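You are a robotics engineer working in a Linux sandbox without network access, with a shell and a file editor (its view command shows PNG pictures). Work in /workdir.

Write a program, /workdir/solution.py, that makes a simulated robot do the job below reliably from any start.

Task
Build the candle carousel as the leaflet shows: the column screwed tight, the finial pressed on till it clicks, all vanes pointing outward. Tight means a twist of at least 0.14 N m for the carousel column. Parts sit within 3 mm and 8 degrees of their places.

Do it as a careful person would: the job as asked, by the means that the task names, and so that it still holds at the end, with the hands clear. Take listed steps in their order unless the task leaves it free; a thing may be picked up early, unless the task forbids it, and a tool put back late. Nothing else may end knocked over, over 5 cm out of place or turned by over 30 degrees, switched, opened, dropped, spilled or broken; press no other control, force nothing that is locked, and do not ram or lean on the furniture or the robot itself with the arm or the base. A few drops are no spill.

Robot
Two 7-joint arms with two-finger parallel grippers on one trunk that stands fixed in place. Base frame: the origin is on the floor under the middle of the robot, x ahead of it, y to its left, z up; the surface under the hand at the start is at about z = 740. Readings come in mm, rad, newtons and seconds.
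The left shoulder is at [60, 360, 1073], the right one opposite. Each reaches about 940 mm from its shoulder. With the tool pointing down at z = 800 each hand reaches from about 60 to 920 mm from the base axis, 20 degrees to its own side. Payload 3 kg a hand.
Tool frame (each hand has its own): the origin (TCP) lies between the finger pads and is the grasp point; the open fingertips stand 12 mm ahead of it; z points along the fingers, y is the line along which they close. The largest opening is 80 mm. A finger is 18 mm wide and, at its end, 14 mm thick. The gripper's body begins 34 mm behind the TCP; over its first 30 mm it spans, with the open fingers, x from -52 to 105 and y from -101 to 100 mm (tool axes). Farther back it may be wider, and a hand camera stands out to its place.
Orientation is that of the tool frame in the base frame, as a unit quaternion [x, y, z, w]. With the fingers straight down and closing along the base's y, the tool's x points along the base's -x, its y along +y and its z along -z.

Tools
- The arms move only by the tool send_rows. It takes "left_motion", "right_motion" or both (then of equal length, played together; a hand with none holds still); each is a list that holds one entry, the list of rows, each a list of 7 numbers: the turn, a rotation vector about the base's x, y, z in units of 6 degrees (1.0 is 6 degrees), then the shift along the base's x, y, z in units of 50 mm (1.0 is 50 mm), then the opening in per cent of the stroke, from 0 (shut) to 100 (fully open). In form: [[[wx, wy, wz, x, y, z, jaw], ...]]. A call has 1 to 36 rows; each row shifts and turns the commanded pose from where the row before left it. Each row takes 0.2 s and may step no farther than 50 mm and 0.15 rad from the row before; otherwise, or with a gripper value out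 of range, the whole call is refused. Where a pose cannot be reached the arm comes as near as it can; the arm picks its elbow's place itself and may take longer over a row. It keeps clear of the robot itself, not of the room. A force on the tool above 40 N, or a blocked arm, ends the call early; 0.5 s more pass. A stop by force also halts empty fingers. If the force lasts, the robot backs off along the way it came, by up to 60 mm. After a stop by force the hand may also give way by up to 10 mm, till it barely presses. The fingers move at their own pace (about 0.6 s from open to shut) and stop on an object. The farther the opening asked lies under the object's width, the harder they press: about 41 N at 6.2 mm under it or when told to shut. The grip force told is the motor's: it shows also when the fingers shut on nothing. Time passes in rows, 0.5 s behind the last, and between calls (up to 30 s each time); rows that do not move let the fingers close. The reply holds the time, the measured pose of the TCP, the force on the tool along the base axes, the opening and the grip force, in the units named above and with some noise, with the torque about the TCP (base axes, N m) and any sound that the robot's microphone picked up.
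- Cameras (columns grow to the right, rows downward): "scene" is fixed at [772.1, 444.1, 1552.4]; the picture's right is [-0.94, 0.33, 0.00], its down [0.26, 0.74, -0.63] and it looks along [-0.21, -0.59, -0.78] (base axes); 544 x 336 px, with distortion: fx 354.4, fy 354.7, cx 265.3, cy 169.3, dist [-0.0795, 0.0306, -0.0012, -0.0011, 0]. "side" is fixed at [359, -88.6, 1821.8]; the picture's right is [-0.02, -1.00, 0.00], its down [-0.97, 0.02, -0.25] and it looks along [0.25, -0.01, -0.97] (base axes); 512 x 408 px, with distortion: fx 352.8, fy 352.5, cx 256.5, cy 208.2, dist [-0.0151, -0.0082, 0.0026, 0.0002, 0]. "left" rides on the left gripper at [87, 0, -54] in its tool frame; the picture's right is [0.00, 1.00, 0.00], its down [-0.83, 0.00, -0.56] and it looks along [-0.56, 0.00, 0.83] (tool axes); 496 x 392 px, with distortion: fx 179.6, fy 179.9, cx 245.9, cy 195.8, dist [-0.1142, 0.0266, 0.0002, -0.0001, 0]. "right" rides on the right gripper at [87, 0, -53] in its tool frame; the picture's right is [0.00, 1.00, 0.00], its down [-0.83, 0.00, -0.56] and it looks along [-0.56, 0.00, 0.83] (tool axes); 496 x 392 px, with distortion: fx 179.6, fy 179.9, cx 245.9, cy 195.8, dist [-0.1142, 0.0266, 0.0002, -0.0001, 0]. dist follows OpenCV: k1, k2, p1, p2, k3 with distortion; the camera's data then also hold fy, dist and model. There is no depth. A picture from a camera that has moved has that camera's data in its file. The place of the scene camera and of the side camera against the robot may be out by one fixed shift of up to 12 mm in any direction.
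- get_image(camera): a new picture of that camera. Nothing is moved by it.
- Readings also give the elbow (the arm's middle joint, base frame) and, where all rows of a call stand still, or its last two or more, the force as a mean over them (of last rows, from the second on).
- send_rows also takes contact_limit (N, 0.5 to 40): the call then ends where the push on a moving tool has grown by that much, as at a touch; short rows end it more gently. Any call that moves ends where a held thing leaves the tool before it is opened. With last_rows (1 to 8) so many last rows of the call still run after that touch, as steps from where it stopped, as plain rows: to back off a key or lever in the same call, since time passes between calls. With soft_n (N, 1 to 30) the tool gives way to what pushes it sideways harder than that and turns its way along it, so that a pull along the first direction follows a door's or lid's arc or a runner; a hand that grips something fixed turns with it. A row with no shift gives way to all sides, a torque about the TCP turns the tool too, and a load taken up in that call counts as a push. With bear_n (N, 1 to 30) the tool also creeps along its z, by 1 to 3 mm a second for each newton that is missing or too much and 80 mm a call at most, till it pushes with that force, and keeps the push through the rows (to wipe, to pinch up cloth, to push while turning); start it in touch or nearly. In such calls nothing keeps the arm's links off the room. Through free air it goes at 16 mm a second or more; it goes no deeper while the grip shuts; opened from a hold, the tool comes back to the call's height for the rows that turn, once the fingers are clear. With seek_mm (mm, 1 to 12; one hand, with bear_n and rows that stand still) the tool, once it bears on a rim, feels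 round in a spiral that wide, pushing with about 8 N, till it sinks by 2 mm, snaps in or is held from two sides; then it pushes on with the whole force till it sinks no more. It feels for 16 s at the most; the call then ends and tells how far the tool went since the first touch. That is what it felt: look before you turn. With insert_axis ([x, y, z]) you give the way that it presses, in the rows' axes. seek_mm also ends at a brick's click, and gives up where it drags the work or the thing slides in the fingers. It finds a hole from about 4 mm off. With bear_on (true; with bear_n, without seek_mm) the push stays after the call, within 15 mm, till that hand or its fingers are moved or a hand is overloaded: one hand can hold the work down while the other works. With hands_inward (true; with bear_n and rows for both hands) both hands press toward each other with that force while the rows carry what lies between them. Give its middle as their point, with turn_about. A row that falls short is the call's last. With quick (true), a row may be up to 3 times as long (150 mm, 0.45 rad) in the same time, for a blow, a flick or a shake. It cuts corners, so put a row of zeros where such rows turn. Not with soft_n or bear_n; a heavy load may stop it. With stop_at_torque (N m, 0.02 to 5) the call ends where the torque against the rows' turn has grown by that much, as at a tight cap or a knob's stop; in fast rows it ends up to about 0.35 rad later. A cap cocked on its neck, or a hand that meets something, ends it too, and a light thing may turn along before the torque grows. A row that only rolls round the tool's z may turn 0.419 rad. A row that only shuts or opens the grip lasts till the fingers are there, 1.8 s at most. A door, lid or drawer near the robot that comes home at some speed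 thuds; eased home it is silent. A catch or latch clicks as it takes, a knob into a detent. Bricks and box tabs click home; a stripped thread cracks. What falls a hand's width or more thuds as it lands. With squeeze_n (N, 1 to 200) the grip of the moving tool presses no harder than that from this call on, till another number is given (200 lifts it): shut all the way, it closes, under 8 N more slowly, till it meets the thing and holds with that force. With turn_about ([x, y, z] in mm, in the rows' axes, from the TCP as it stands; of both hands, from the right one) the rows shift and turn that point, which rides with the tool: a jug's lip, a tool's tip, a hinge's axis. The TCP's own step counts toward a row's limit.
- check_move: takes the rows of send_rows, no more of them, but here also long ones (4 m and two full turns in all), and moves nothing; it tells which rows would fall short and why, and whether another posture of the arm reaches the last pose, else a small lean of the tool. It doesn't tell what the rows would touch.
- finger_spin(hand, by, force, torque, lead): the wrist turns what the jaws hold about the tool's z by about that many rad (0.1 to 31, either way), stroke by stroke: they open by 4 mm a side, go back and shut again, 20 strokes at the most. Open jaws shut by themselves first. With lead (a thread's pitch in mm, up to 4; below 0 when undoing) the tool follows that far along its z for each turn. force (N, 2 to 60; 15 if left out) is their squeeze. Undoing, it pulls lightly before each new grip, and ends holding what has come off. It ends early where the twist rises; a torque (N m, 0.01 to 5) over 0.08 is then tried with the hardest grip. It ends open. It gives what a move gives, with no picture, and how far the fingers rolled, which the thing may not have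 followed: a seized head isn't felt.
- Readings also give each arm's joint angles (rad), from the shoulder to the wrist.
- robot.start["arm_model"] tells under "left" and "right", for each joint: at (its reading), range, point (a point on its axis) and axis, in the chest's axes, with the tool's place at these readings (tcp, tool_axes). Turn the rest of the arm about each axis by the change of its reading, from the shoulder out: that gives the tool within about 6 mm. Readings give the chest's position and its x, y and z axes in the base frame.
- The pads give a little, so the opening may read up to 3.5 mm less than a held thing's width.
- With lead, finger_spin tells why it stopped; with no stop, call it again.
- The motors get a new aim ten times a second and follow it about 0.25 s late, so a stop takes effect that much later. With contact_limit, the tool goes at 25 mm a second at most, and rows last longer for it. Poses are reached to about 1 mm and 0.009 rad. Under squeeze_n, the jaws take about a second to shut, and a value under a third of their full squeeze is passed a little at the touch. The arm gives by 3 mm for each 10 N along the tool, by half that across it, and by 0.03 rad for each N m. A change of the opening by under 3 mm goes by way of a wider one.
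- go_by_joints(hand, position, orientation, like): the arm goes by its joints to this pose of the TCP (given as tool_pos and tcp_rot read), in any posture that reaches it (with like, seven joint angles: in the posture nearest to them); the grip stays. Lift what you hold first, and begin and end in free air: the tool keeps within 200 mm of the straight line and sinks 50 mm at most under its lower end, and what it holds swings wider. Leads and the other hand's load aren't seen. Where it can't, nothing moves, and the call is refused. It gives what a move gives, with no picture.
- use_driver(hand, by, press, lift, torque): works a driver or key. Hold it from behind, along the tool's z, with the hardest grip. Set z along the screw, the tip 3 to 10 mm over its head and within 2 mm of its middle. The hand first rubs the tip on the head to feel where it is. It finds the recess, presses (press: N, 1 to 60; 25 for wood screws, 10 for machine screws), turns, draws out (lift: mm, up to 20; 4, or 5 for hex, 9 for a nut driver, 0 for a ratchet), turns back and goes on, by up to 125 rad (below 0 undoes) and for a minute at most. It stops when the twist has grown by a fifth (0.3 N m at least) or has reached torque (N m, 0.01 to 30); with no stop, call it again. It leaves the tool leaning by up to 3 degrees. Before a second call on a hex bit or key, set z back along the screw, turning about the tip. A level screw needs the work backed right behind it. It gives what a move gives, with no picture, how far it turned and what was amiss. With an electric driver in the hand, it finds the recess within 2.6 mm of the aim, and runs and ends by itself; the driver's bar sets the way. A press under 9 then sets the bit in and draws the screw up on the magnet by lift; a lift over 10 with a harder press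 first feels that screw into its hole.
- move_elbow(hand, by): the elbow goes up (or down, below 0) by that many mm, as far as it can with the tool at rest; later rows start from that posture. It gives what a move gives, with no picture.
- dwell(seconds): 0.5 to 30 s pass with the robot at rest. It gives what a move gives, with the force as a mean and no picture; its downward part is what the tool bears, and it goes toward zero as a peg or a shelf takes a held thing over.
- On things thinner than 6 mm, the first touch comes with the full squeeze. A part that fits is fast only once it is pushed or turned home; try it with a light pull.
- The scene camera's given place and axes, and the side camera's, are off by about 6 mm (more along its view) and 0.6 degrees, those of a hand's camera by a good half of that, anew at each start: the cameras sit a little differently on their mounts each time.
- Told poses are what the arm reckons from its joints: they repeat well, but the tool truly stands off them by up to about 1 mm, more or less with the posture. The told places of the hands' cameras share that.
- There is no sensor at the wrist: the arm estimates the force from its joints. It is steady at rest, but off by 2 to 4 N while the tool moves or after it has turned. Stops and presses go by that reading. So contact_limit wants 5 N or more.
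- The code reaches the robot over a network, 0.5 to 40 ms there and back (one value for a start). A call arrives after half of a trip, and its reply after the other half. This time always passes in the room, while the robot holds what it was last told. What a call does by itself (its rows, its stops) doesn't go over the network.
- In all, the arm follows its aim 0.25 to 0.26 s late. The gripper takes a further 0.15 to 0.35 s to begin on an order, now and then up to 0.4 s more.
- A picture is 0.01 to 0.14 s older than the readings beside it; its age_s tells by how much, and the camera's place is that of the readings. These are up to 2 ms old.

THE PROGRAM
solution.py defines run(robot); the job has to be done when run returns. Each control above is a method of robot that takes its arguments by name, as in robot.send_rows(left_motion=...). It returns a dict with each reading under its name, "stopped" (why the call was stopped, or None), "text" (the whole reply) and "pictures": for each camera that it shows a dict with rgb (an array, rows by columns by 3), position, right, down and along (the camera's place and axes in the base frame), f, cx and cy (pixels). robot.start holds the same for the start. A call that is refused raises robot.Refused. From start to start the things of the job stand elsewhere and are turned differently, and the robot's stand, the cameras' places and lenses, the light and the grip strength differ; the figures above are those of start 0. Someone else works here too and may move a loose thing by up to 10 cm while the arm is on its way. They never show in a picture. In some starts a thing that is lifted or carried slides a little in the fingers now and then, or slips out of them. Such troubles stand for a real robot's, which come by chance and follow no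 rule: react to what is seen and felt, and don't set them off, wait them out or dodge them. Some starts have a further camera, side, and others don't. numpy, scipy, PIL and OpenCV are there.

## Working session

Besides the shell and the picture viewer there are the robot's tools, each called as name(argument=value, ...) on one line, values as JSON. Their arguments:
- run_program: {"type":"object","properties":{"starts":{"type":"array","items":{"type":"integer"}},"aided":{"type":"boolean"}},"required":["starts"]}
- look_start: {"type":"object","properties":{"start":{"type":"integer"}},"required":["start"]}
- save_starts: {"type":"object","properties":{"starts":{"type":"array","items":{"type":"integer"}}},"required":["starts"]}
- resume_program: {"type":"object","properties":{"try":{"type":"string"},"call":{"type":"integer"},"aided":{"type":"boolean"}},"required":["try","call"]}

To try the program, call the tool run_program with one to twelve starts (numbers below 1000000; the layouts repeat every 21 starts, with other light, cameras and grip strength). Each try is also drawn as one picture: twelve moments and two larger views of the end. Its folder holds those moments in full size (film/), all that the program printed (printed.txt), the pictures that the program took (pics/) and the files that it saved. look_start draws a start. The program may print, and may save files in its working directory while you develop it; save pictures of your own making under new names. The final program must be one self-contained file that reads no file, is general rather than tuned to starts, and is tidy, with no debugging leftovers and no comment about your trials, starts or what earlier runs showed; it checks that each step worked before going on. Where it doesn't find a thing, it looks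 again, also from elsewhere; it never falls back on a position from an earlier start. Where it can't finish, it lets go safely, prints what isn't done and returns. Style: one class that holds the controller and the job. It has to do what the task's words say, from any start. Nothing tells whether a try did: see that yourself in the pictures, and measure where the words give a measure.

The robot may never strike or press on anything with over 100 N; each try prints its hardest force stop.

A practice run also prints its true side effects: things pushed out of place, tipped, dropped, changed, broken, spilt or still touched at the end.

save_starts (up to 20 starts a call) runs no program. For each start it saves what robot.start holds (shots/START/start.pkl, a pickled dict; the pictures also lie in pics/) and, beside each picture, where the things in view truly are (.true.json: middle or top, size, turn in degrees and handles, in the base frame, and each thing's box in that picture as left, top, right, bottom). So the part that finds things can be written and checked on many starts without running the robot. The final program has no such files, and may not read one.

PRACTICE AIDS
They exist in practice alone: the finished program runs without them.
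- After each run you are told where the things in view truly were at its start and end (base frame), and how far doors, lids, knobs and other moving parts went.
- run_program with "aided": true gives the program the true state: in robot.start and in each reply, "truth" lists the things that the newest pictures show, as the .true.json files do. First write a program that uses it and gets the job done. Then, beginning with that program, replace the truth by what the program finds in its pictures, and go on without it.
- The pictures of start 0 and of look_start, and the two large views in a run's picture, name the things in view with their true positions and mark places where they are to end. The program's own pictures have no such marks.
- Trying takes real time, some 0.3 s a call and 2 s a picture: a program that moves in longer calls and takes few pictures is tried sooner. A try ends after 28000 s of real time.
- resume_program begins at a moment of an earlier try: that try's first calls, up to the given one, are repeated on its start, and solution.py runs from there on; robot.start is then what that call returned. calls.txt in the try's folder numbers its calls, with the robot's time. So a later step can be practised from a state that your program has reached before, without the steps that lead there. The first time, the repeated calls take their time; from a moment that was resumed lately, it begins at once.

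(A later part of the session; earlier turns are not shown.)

View /workdir/v/a.png

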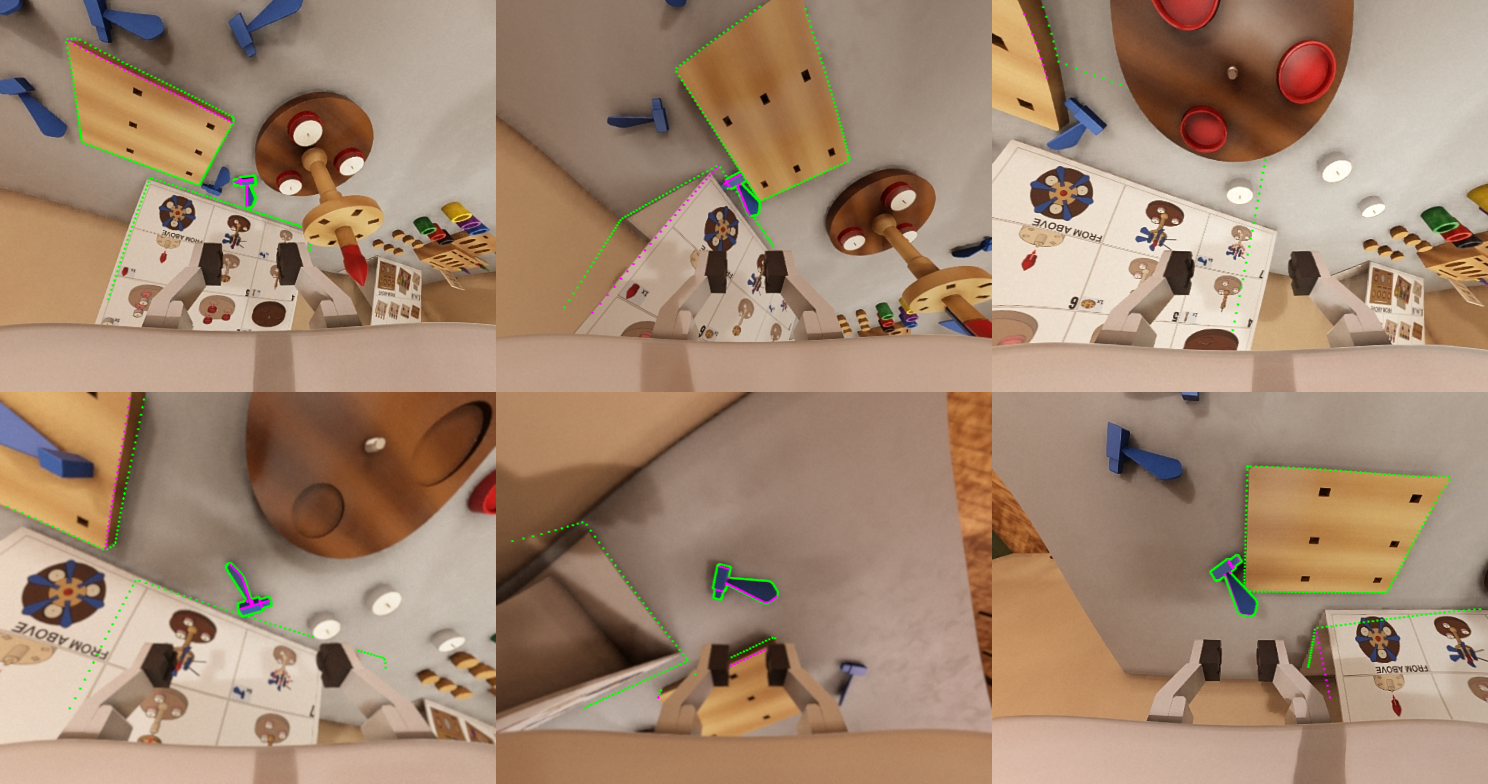

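```bash
cd /workdir && wc -l src/* && cat src/00_head* src/02_const* src/05_math* src/06_shapes*
```

```text
   20 src/00_head.py
   32 src/02_const.py
   76 src/05_math.py
  196 src/06_shapes.py
   92 src/07_optics.py
  163 src/10_motion.py
  335 src/20_vision.py
  143 src/30_plan.py
  215 src/40_find.py
  172 src/50_handle.py
  310 src/60_job.py
    4 src/90_run.py
 1758 total
"""Build the candle carousel: holders, tealights, column, hub, finial, six vanes.

Lengths are in mm and angles in rad. A pose is a 4 x 4 matrix in the base frame.
"""
import functools
import itertools
from types import SimpleNamespace as Record

import cv2
import numpy as np
from scipy.optimize import least_squares
from scipy.sparse.csgraph import dijkstra
from scipy.spatial import ConvexHull, KDTree
from scipy.spatial.transform import Rotation

X, Y, Z = np.eye(3)
HANDS = ("left", "right")
deg = np.radians
inverse = np.linalg.inv


TABLE = 740.0
STILL = (np.zeros(3), np.zeros(3))
STRAIGHTEST_ELBOW = 0.6
REACH = 825.0
OTHER = {"left": "right", "right": "left"}
COMPASS = np.float32([np.cos(np.arange(10) * np.pi / 5), np.sin(np.arange(10) * np.pi / 5)])
PLAUSIBLE, SURE = 0.5, 0.7
GAMMA = 2.2

# How far a fit may move a pose: along x, y, z and about them.
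FREE = [10, 10, 10, 0.3, 0.3, 0.3]
RESTING = [10, 10, 0.1, 0.002, 0.002, 0.3]
ROCKING = [10, 10, 0.3, 0.02, 0.02, 0.3]
HELD_DOWN = [1, 1, 0.3, 0.02, 0.02, 0.03]
UPRIGHT = [10, 10, 5, 0.002, 0.002, 0.3]

# Views of the table: hand, the camera's x and y, and the way that it looks.
NEAR_VIEWS = [("left", 450, 130, 0), ("left", 600, 420, -60),
              ("right", 450, -620, 0), ("right", 450, -370, 0), ("right", 450, -120, 0)]
FAR_VIEWS = [("right", 680, -60, -60), ("right", 700, -560, 45)]
PARKING = {"left": (400, 500, 1080), "right": (400, -580, 1080)}

# Heights above a part's seat: where it first can touch, below which it is in, and where the hand stops; and the push.
SEATS = {"holder": Record(entry=4, inside=2.2, stop=0, force=6),
         "tealight": Record(entry=11, inside=6.5, stop=3, force=6),
         "column": Record(entry=12, inside=8.5, stop=5.5, force=6),
         "hub": Record(entry=24, inside=12, stop=0, force=6),
         "finial": Record(entry=8, inside=2.5, stop=0, force=18),
         "vane": Record(entry=12, inside=7, stop=-1.5, force=6)}
PITCH = 1.5 / (2 * np.pi)
SETBACKS = 40

def unit(v):
    v = np.asarray(v, float)
    return v / np.maximum(np.linalg.norm(v, axis=-1, keepdims=True), 1e-12)


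def norm(v):
    return np.linalg.norm(v, axis=-1)


def wrap(angle, period=2 * np.pi):
    return (angle + period / 2) % period - period / 2


def turn(vector):
    """The pose that only turns, by a rotation vector."""
    pose = np.eye(4)
    pose[:3, :3] = cv2.Rodrigues(np.asarray(vector, float))[0]
    return pose


def shift(*vector):
    """The pose that only shifts."""
    pose = np.eye(4)
    pose[:3, 3] = np.ravel(vector)
    return pose


def frame(origin, z, y):
    """The pose at origin with the given z axis and its y axis as near to y as may be."""
    z = unit(z)
    x = unit(np.cross(y, z))
    pose = shift(origin)
    pose[:3, :3] = np.c_[x, np.cross(z, x), z]
    return pose


def apply(pose, points):
    return np.asarray(points, float) @ pose[:3, :3].T + pose[:3, 3]


def difference(start, end):
    """The shift and the rotation vector, in the base axes, that lead from start to end."""
    return end[:3, 3] - start[:3, 3], Rotation.from_matrix(end[:3, :3] @ start[:3, :3].T).as_rotvec()


def fingers_down(point, yaw=0.0, pitch=0.0):
    """A tool pose with the camera looking towards yaw; pitch swings the fingers the same way."""
    return shift(point) @ turn(Z * yaw) @ turn(Y * (np.pi - pitch))


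def heading(vector):
    return np.arctan2(vector[1], vector[0])


def bearing(yaw):
    return np.array([np.cos(yaw), np.sin(yaw), 0.0])


def viewpoint(place, distance, yaw, elevation):
    """The tool pose whose camera looks at a place from that far away."""
    tool = fingers_down(np.zeros(3), yaw, deg(55.75) - elevation)
    return shift(place - apply(tool @ CAMERA_MOUNT, distance * Z)) @ tool


def likeliest(misses):
    """The offset at which a hole is most likely met, given the offsets at which it wasn't."""
    grid = np.moveaxis(np.mgrid[-4:4.1:0.25, -4:4.1:0.25], 0, -1)
    chance = (1 + norm(grid / [1.6, 1.1]) ** 2) ** -2
    for miss in misses:
        chance *= 1 - 0.8 * np.exp(-norm((grid - miss) / [1.2, 0.9]) ** 4)
    return grid.reshape(-1, 2)[np.argmax(cv2.GaussianBlur(chance, (0, 0), 3))]


def without(things, *some):
    return [thing for thing in things if all(thing is not one for one in some)]


# ---------------------------------------------------------------------- shapes

def box(x, y, z):
    return np.array(list(itertools.product(x, y, z)), float)


def lathe(*profile, sides=36):
    """The corners of a turned solid, from its (radius, height) pairs."""
    return np.array([radius * bearing(yaw) + height * Z for radius, height in profile
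                     for yaw in np.arange(sides) * 2 * np.pi / sides])


def thin(points, spacing):
    """One point for each cell of a grid."""
    return points[np.unique(np.round(points / spacing), axis=0, return_index=True)[1]]


def along(start, end, step):
    count = max(1, int(norm(end - start) / step))
    return start + (end - start) * ((np.arange(count) + 0.5) / count)[:, None]


def solid(corners, step=2.5):
    """A convex solid: its planes, points on its skin, and edges as (point, tangent, two normals)."""
    hull = ConvexHull(corners)
    normals, edges, skin = hull.equations[:, :3], [], [corners]
    for face, (triangle, neighbours) in enumerate(zip(hull.simplices, hull.neighbors)):
        for k, neighbour in enumerate(neighbours):
            start, end = corners[np.delete(triangle, k)]
            if neighbour > face and normals[face] @ normals[neighbour] < 0.9999:
                edges += [(point, unit(end - start), normals[face], normals[neighbour])
                          for point in along(start, end, step)]
        a, b, c = corners[triangle]
        skin += [along(point, c, step) for point in along(a, b, step)]
    edges = np.array(edges)
    middle = (corners.min(0) + corners.max(0)) / 2
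    return Record(corners=corners, planes=thin(hull.equations, 1e-3), edges=edges, middle=middle,
                  radius=norm(corners - middle).max(), skin=thin(np.vstack([edges[:, 0], *skin]), 1.4 * step))


def engraving(corners, step=2.0):
    """The edges of an opening in a face that looks up."""
    return np.array([(point, unit(end - start), Z, Z) for start, end in zip(corners, np.roll(corners, 1, 0))
                     for point in along(start, end, step)])


def grasps(role, tip, approach, closing, width, play=8, spins=1, sides=(1,), leans=(0,), rolls=(0,), cost=0.0):
    """Ways to hold a thing, as tool poses in its frame, with the fingertips as deep as tip."""
    return [Record(role=role, width=width, opening=width + 2 * play, family=(role, cost, side, lean, roll, *approach),
                   square=roll == 0, cost=cost + abs(lean) / 15 + abs(roll) / 10,
                   pose=turn(Z * spin * 2 * np.pi / spins) @ frame(tip, approach, side * np.array(closing))
                   @ shift(10 * np.sin(deg(lean)), 0, -9 * abs(np.sin(deg(lean))))
                   @ turn(Y * deg(lean)) @ turn(X * deg(roll)) @ shift(0, 0, -12))
            for spin, side, lean, roll in itertools.product(range(spins), sides, leans, rolls)]


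def from_above(depth, width, play=8):
    return grasps("top", depth * Z, -Z, Y, width, play, spins=24, leans=(0, -7, 7, -14, 14, -22, 22, -32, 32))


def from_beside(height, width):
    return grasps("side", (-width / 2 + 2, 0, height), -X, Y, width, spins=24, sides=(1, -1), leans=(0, -20, 20), cost=2)


def vane_grasps():
    """By the post's top, by the blade's tip, and three ways for a vane that lies on its side."""
    found = grasps("top", 26.5 * Z, -Z, Y, 12, play=7, leans=(0, 10, 20, 30, -10, -20, -30), rolls=(0, -15, 15, -30, 30))
    found += grasps("top, turned", 26.5 * Z, -Z, -Y, 12, leans=(0, 15, 30, -15, -30), rolls=(0, -15, 15, -30, 30), cost=1)
    found += grasps("blade", apply(BLADE, 44 * X), -X, BLADE[:3, 2], 2, play=8, sides=(1, -1))
    leans, rolls = (0, -10, 10, -20, 20, -32, 32, -45, 45), (0, -15, 15, -30, 30)
    for rest in VANE_RESTS[:2]:
        down = -rest[2, :3]
        for depth, cost in ((4, 0), (2, 1)):
            for role, middle, closing, width, play, extra in (("ends", 20, Z, 40, 7, 0), ("ends", 20, Z, 40, 3, 1),
                                                              ("neck", 40, X, 14, 5, 2), ("tenon", 3, X, 10, 5, 2)):
                found += grasps(role, middle * Z + depth * down, down, closing, width, play, sides=(1, -1),
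                                leans=leans, rolls=rolls, cost=cost + extra)
    return found


def shape(name, tint, solids, tinted=None, marks=(), fold=0, rests=(np.eye(4),), holds=(), contrast=None):
    """A kind of thing. It looks the same fold times in a turn about its z (0: always)."""
    tinted = range(len(solids)) if tinted is None else tinted
    groups = [part.edges for part in solids] + list(marks)
    owner = np.concatenate([np.full(len(edges), i) for i, edges in enumerate(groups)])
    corners = np.vstack([part.corners for part in solids])
    coloured = np.vstack([solids[i].corners for i in tinted])
    size = norm(np.ptp(coloured, axis=0))
    return Record(name=name, tint=tint, solids=solids, edges=np.concatenate(groups), owner=owner,
                  tinted=np.isin(owner, tinted), corners=corners, core=spread(coloured, 26), size=size,
                  middle=(coloured.min(0) + coloured.max(0)) / 2, fold=fold, rests=rests,
                  grasps=holds, contrast=contrast or tint, skin=np.vstack([part.skin for part in solids]))


def spread(points, count):
    """So many of the points, as far from each other as may be."""
    chosen, gap = [], norm(points - points.mean(0))
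    for _ in range(min(count, len(points))):
        chosen.append(points[np.argmax(gap)])
        gap = norm(points[:, None] - np.array(chosen)).min(1)
    return np.array(chosen)


BASE_TOP = 24.0
RECESSES = [turn(Z * deg(120 * k)) @ shift(58, 0, BASE_TOP - 4) for k in range(3)]
SLOTS = [turn(Z * deg(60 * k)) @ shift(32, 0, 2) for k in range(6)]
BLADE = shift(0, 0, 24) @ turn(X * deg(35))
BLADE_OUTLINE = (6, 4), (51.1, 15), (55.2, 15.9), (59.3, 14.3), (64.8, 7), (67.7, 2.7)

VANE_RESTS = [shift(0, 0, 7) @ turn(Y * deg(-7)) @ turn(X * deg(90 * side)) for side in (-1, 1)] + [shift(0, 0, 5)]

BASE = shape("base", "brown", [solid(lathe((92, 0), (92, BASE_TOP), sides=96), 5),
                               solid(lathe((4, BASE_TOP), (4, 36), sides=8))],
             tinted=[0], marks=[engraving(apply(place, lathe((23, 4)))) for place in RECESSES], fold=3)
HOLDER = shape("holder", "red", [solid(lathe((22, 0), (22, 12.8)))], marks=[engraving(lathe((20.2, 12.8)))],
               holds=from_above(5, 44))
TEALIGHT = shape("tealight", "white", [solid(lathe((19, 0), (19, 18.2))), solid(lathe((18.9, 18.4), (18.9, 18.5)))],
                 tinted=[1], holds=from_above(7, 38), contrast="light")
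COLUMN = shape("column", "pale", [solid(lathe(*profile, sides=20)) for profile in (
    [(18, 0), (19, 7), (16.8, 15), (11, 22)], [(11, 22), (11, 82)],
    [(11, 82), (13.7, 85), (13.7, 113), (7, 119)], [(2.9, 119), (2.9, 141)])], tinted=[0, 1, 2],
               holds=from_above(100, 27) + from_beside(98, 27))
HUB = shape("hub", "pale", [solid(lathe((42.5, 0), (42.5, 14), sides=60)), solid(lathe((9, 14), (9, 36), sides=20)),
                            solid(lathe((3, 36), (3, 44), sides=10))],
            marks=[engraving(apply(place, box([-5.4, 5.4], [-3.9, 3.9], [12])[[0, 1, 3, 2]])) for place in SLOTS],
            fold=6, holds=from_above(20, 18))
FINIAL = shape("finial", "red", [solid(lathe((9.2, 0), (9.2, 10), sides=20)),
                                 solid(lathe((9.2, 10), (10.7, 12.6), (9.8, 21), (7.2, 27.6), (1, 37), sides=20))],
               holds=from_above(7, 21) + from_beside(17, 21))
VANE = shape("vane", "blue", [solid(box([-4.6, 4.6], [-3.5, 3.5], [0, 12]), 2), solid(box([-6.8, 6.8], [-5.8, 5.8], [12, 39.9]), 2),
                              solid(apply(BLADE, np.vstack([box([x], [-y, y], [-1, 1]) for x, y in BLADE_OUTLINE])), 2)],
             fold=1, rests=VANE_RESTS, holds=vane_grasps())
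RACK = shape("rack", "pale", [solid(box([-100, 100], [-70, 70], [0, 17]), 5)], fold=2)

FINISHED = shape("carousel", "blue", [solid(lathe((104, 145), (104, 185)), 8), solid(lathe((20, 0), (12, 215)), 5),
                                      solid(lathe((80, 0), (80, 42)), 5)])

SHEET = shift(0, 0, 4) @ turn(Y * deg(-60))
LEAFLET = shape("leaflet", "white", [solid(np.vstack([apply(SHEET, box([0, 302], [-211, 211], [0])),
                                                      box([-2, 220], [-211, 211], [0])]), 8)], fold=1)
WALL = box([190], np.arange(-800, 800, 20), np.arange(0, 500, 20))
PRINTS = apply(SHEET, box([29, 116, 214], [-133, 0, 135], [0]))

CAMERA_MOUNT = shift(86.65, 0, -53.55) @ turn(Z * deg(90)) @ turn(X * deg(-34.25))


def gripper(opening):
    """The hand as boxes (low corner, high corner) in the tool frame; the camera's come last."""
    boxes = []
    for side in (-1, 1):
        boxes.append([[-9, side * opening / 2, -10], [9, side * (opening / 2 + 14), 12]])
        boxes.append([[-10.5, side * (opening / 2 + 2), -34], [10.5, side * (opening / 2 + 27), -10]])
    boxes += [[[-31, -102, -100], [31, 102, -34]], [[-53, -40, -100], [-30, 40, -36]],
              [[-50, -50, -200], [50, 50, -100]],
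              [[30, -12, -105], [75, 12, -55]], [[64, -20, -80], [106, 20, -34]]]
    return np.sort(boxes, axis=1)


def gripper_skin(opening):
    return np.vstack([box(*(np.linspace(low, high, int((high - low) / 9) + 2) for low, high in part.T))
                      for part in gripper(opening)])


def gaps(tool, opening, points, load=None, floor=TABLE):
    """The room left round the fingers and the load, and round the hand's body; the floor counts only when touched."""
    boxes = gripper(opening)
    if load is not None:
        boxes = np.concatenate([boxes, load])
    local = apply(inverse(tool), points[norm(points - apply(tool, -50 * Z)) < 220])
    room = np.maximum(boxes[:, None, 0] - local, local - boxes[:, None, 1]).max(2).min(1, initial=99)
    room[4:9] -= 3
    height = tool[2, 3] + np.sum(np.min(boxes * tool[2, :3], 1), 1) - floor - 1.5
    height[4:9] -= 3.2
    room = np.where(height < 0, np.minimum(room, height), room)
    return np.delete(room, np.s_[4:9]).min(), room[4:9].min()


def fitting(kind, hold, width, role):
    """The plain grasps of a role that leave room for a hand which has this hold already."""
    other = apply(hold, gripper_skin(width + 14))
    return [grasp for grasp in kind.grasps if grasp.role == role and grasp.cost == 0
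            and min(gaps(grasp.pose, grasp.opening, other, floor=-np.inf)) > 3]


def stands_in_hand(hold):
    """Whether a vane is held by its post's top so that the hand will clear the finial and the other vanes."""
    lean = np.arctan2(-hold[0, 2], -hold[2, 2])
    return deg(-5) < lean < deg(24) and hold[1, 1] > 0.99 and 36.5 < hold[2, 3] < 45 and abs(hold[0, 3]) < 5


def apart(kind, one, other):
    """How far two poses of a thing differ, a turn that doesn't show left aside."""
    points = kind.core if kind.fold == 1 else np.array([kind.middle - Z * kind.size / 2, kind.middle + Z * kind.size / 2])
    return norm(apply(one, points) - apply(other, points)).max()
```

```bash
cd /workdir && cat src/07_optics* src/10_motion*
```

```text
# ---------------------------------------------------------------------- optics

def project(view, points):
    """The pixels of points in the base frame; what the lens can't show goes far outside."""
    local = (points - view.pose[:3, 3]) @ view.pose[:3, :3]
    depth = np.maximum(local[..., 2], 1.0)
    x, y = local[..., 0] / depth, local[..., 1] / depth
    k1, k2, p1, p2, k3 = view.dist
    r2 = np.minimum(x * x + y * y, 6.0)
    radial = 1 + r2 * (k1 + r2 * (k2 + r2 * k3))
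    return np.stack([x * radial + 2 * p1 * x * y + p2 * (r2 + 2 * x * x),
                     y * radial + 2 * p2 * x * y + p1 * (r2 + 2 * y * y)], -1) * view.focal + view.centre


def onto_level(view, pixels, height):
    """Where the rays through the pixels meet a level plane."""
    lens = np.array([[view.focal[0], 0, view.centre[0]], [0, view.focal[1], view.centre[1]], [0, 0, 1]])
    flat = cv2.undistortPoints(np.float32(pixels)[:, None], lens, np.array(view.dist))[:, 0]
    rays = np.c_[flat, np.ones(len(flat))] @ view.pose[:3, :3].T
    return view.pose[:3, 3] + rays * ((height - view.pose[2, 3]) / np.minimum(rays[:, 2:], -1e-3))


def sample(image, pixels, outside=0.0, method=cv2.INTER_LINEAR):
    flat = np.float32(np.clip(pixels, -99, 9999)).reshape(-1, 2)
    padded = np.resize(flat, (len(flat) // 1000 + 1, 1000, 2))
    values = cv2.remap(image, padded, None, method, borderValue=(outside,) * 3)
    return values.reshape(-1, *image.shape[2:])[:len(flat)].reshape(*pixels.shape[:-1], *image.shape[2:])


def ramp(value, low, high):
    return np.clip((value - low) / (high - low), 0, 1).astype(np.float32)


def tints(rgb):
    """How far each pixel has each colour, judged against the grey of the table."""
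    log = np.log(cv2.GaussianBlur(rgb, (0, 0), 0.6) + 0.025)
    chroma = log[..., :2] - log[..., 1:]
    some = chroma[:320:4, ::4].reshape(-1, 2)
    grey = np.array([0.1, 0.09])
    for tolerance in (0.25, 0.15, 0.08, 0.08):
        grey = np.median(np.vstack([grey, some[norm(some - grey) < tolerance]]), axis=0)
    a, b = np.moveaxis(chroma - grey, -1, 0)
    light = log.mean(2)
    neutral = 1 - ramp(np.hypot(a, b), 0.12, 0.2)
    weight = neutral * (np.arange(len(rgb)) < 320)[:, None]
    for _ in range(3):
        total, count = (cv2.GaussianBlur(cv2.resize(layer, None, fx=0.125, fy=0.125, interpolation=cv2.INTER_AREA), (0, 0), 6)
                        for layer in (weight * light, weight))
        glow = light - cv2.resize(total / (count + 1e-9), light.shape[::-1])
        weight = weight * (1.02 - ramp(np.abs(glow), 0.1, 0.25))
    return {"blue": ramp(0.15 * ramp(-glow, 0.4, 1.0) - b, 0.08, 0.28), "red": ramp(a - 2 * np.abs(b), 0.1, 0.35),
            "pale": ramp(b, 0.09, 0.2) * ramp(b - 1.2 * a, -0.05, 0.05) * ramp(a, -0.05, 0.02),
            "brown": ramp(np.minimum(a, 1.5 * b), 0.06, 0.16) * ramp(1.6 * a - b, -0.05, 0.1),
            "white": neutral * ramp(glow, 0.06, 0.22), "table": neutral * ramp(glow, -1.2, -0.8),
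            "light": 4 * light - 3 * ramp(np.hypot(a, b), 0.4, 0.6)}


def screened(eye, points, part, grow):
    """Which points a convex solid hides from the eye; all in the solid's frame."""
    rays = points - eye
    nearest = np.clip(rays @ (part.middle - eye) / np.sum(rays * rays, 1), 0, 1)
    hidden = norm(eye + nearest[:, None] * rays - part.middle) < part.radius + grow
    if hidden.any():
        height = part.planes[:, :3] @ eye + part.planes[:, 3] - grow
        slope = rays[hidden] @ part.planes[:, :3].T
        crossing = -height / np.where(np.abs(slope) < 1e-9, 1e-9, slope)
        enter, leave = np.where(slope < 0, crossing, 0).max(1), np.where(slope >= 0, crossing, 1).min(1)
        hidden[hidden] = np.maximum(enter, 0) < np.minimum(leave, 1)
    return hidden


def strongest_edges(view, edges, reach, tint):
    """Search along the normals: the offset of the best edge, and its contrast."""
    pixels, normals, outline = edges.pixels, edges.normals, edges.outline
    steps = np.arange(-reach - 2, reach + 2.01, 0.25)
    path = pixels[:, None] + steps[:, None] * normals[:, None]
    sideways = (normals[:, ::-1] * [-1, 1])[:, None]
    profile = sum(sample(view.rgb, path + k * sideways, method=cv2.INTER_CUBIC) for k in (-1, 0, 1)) / 3
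    slope = norm(profile[:, 6:] - profile[:, :-6])
    colour = sample(view.tints[tint], path)
    fading = np.where(outline[:, None], ramp(colour[:, :-16] - colour[:, 16:], 0, 1), 0)
    rows = np.arange(len(pixels))
    best = np.argmax(slope[:, 5:-5] * (0.2 + fading), 1) + 5
    light, middle, around = np.abs(profile) ** GAMMA, best, np.arange(-5, 6)
    for _ in range(2):
        taps = np.clip(np.round(middle), 5, slope.shape[1] - 6).astype(int)[:, None] + around
        window = norm(light[rows[:, None], taps + 6] - light[rows[:, None], taps])
        window = np.maximum(window - 0.4 * window.max(1, keepdims=True), 0)
        middle = taps[:, 5] + window @ around / (window.sum(1) + 1e-9)
    return steps[3] + 0.25 * middle, slope[rows, best] / (profile.mean((1, 2)) + 0.05)


class Carousel:
    """The controller of both arms and the job that they do.

    A step that goes wrong raises RuntimeError; the job then frees the hands, looks again and goes on.
    """

    def __init__(self, robot):
        self.robot = robot
        self.now = robot.start
        self.model = robot.start["arm_model"]
        self.aim = {hand: self.pose(hand) for hand in HANDS}
        self.jaw = {hand: 80.0 for hand in HANDS}
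        self.camera = {hand: CAMERA_MOUNT for hand in HANDS}
        self.held = {hand: None for hand in HANDS}
        self.busy = {hand: False for hand in HANDS}
        self.random = np.random.default_rng(0)
        self.sounds = ""
        self.things = []
        self.places = []
        self.clutter = np.zeros((0, 3))
        self.table = np.zeros((0, 3))
        self.base = Record(kind=BASE, thing=None, on=None)
        self.tight = False
        self.streak = 0

    # ---------------------------------------------------------------- readings

    def pose(self, hand):
        pose = shift(self.now[hand + "_tool_pos"])
        pose[:3, :3] = Rotation.from_quat(self.now[hand + "_tcp_rot"]).as_matrix()
        return pose

    def joints(self, hand):
        return np.array(self.now[hand + "_joint angles"])

    def opening(self, hand):
        return self.now[hand + "_opening"]

    def twist(self, hand):
        """The torque on the tool about its own axis."""
        return self.now[hand + "_wrist_torque"] @ self.pose(hand)[:3, 2]

    def call(self, control, **arguments):
        reply = getattr(self.robot, control)(**arguments)
        self.now = {**self.now, **reply}
        self.sounds += str(reply.get("heard") or "")
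        for hand, thing in self.held.items():
            if thing:
                thing.pose = self.pose(hand) @ inverse(thing.hold)
        return reply

    def move(self, control, hand, reached, /, **arguments):
        """Make a call that moves a hand; returns whether it ended at the touch or twist that was asked for."""
        stopped = self.call(control, **arguments)["stopped"]
        self.aim[hand] = self.pose(hand) if stopped else reached
        if stopped and "left the tool" in stopped and self.held[hand]:
            raise RuntimeError(f"the {self.lose(hand).kind.name} slipped out")
        if stopped and "asked" not in stopped:
            raise RuntimeError(f"the {hand} hand was stopped: {stopped}")
        return bool(stopped)

    # -------------------------------------------------------------- kinematics

    def forward(self, hand, joints):
        """The tool pose, and a point on each joint's axis with that axis."""
        model = self.model[hand]
        pose = shift(self.now["chest position"])
        points, axes = np.empty((7, 3)), np.empty((7, 3))
        for i, (point, axis, at) in enumerate(zip(model["point"], model["axis"], model["at"])):
            points[i], axes[i] = apply(pose, point), pose[:3, :3] @ axis
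            step = turn(np.multiply(axis, joints[i] - at))
            step[:3, 3] = point - step[:3, :3] @ point
            pose = pose @ step
        tool = shift(model["tcp"])
        tool[:3, :3] = np.transpose(model["tool_axes"])
        return pose @ tool, points, axes

    def shoulder(self, hand):
        return np.add(self.now["chest position"], self.model[hand]["point"][0])

    def solve(self, hand, goal, seed, relax=False):
        """Joint angles near the seed that reach the goal, or None. With relax they shun their limits."""
        low, high = np.transpose(self.model[hand]["range"]) + [[0.1], [-0.1]]
        low[3] = STRAIGHTEST_ELBOW
        joints = np.clip(seed, low, high)
        for step in range(40):
            pose, points, axes = self.forward(hand, joints)
            move, rotation = difference(pose, goal)
            error = np.r_[move / 400, rotation]
            easing = relax and step < 15
            if norm(error) < 1e-3 and not easing:
                return joints
            jacobian = np.c_[np.cross(axes, pose[:3, 3] - points) / 400, axes].T
            pseudo = jacobian.T @ np.linalg.inv(jacobian @ jacobian.T + 1e-3 * np.eye(6))
            change = pseudo @ error
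            if easing:
                push = np.maximum(0, low + 0.4 - joints) - np.maximum(0, joints - high + 0.4)
                wish = push - 0.3 * joints * [0, 0, 1, 0, 0.3, 0, 0]
                change += wish - pseudo @ jacobian @ wish
            joints = np.clip(joints + change * min(1, 0.5 / np.abs(change).max()), low, high)
        return None

    def strain(self, hand, joints):
        """How awkward a posture is, and how far from the present one."""
        low, high = np.transpose(self.model[hand]["range"])
        low[3] = STRAIGHTEST_ELBOW - 0.25
        cramp = np.maximum(0, 0.5 - np.minimum(joints - low, high - joints))
        return 3 * cramp.sum() + 0.5 * abs(joints[2]) + 0.1 * abs(joints[4]) + 0.1 * np.abs(joints - self.joints(hand)).max()

    def postures(self, hand, goal):
        """Joint angles that reach the goal, the most comfortable first."""
        offset = apply(goal, -200 * Z) - self.shoulder(hand)
        swing = heading(offset) * self.model[hand]["axis"][0][2]
        found = [self.solve(hand, goal, np.array([swing, 0.1, 0, 2.0, 0, 1.1, wrist]), relax=True) for wrist in (-2.4, 0.8)]
        return sorted((joints for joints in found if joints is not None), key=lambda joints: self.strain(hand, joints))

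    # ------------------------------------------------------------------ motion

    def rows(self, hand, rows, **options):
        """Play rows of (rotation vector, shift) at the hand's present jaw order."""
        motion = [[*map(float, np.r_[rotation / deg(6), move / 50]), self.jaw[hand] / 0.8] for rotation, move in rows]
        reached = self.aim[hand].copy()
        for rotation, move in rows:
            reached[:3, :3] = turn(rotation)[:3, :3] @ reached[:3, :3]
            reached[:3, 3] += move
        return self.move("send_rows", hand, reached, **{hand + "_motion": [motion]}, **options)

    def line(self, hand, goal, speed=150, **options):
        """Move in a straight line; returns whether a touch ended the move."""
        move, rotation = difference(self.aim[hand], goal)
        count = int(max(1, np.ceil(norm(move) / (speed * 0.2)), np.ceil(norm(rotation) / 0.1)))
        return any(self.rows(hand, [(rotation / count, move / count)] * min(36, count - first), **options)
                   for first in range(0, count, 36))

    def settle(self, hand, goal, speed=60):
        """Move in a straight line, and then take out what the arm stays off its goal."""
        self.line(hand, goal, speed)
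        for _ in range(6):
            move, rotation = difference(self.pose(hand), goal)
            if norm(move[:2]) < 0.5 or norm(move) > 3:
                break
            self.rows(hand, [(0.7 * rotation, 0.7 * move)])
            self.aim[hand] = goal

    def grip(self, hand, opening, squeeze=200):
        self.jaw[hand] = float(opening)
        self.rows(hand, [STILL] * 3, squeeze_n=squeeze)

    def swing(self, hand, goal, joints):
        """Go by the joints, in halves where the way bends far off the straight line; False if the robot refuses."""
        line = np.linspace(self.aim[hand][:3, 3], goal[:3, 3], 30)
        postures = np.linspace(self.joints(hand), joints, 9)
        poses = [self.forward(hand, posture)[0] for posture in postures]
        if any(norm(line - pose[:3, 3]).min() > 150 or pose[2, 3] < line[:, 2].min() - 35 for pose in poses):
            return self.swing(hand, poses[4], postures[4]) and self.swing(hand, goal, joints)
        try:
            self.move("go_by_joints", hand, goal, position=goal[:3, 3].tolist(), like=joints.tolist(),
                      orientation=Rotation.from_matrix(goal[:3, :3]).as_quat().tolist(), hand=hand)
        except self.robot.Refused:
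            return False
        return True
```

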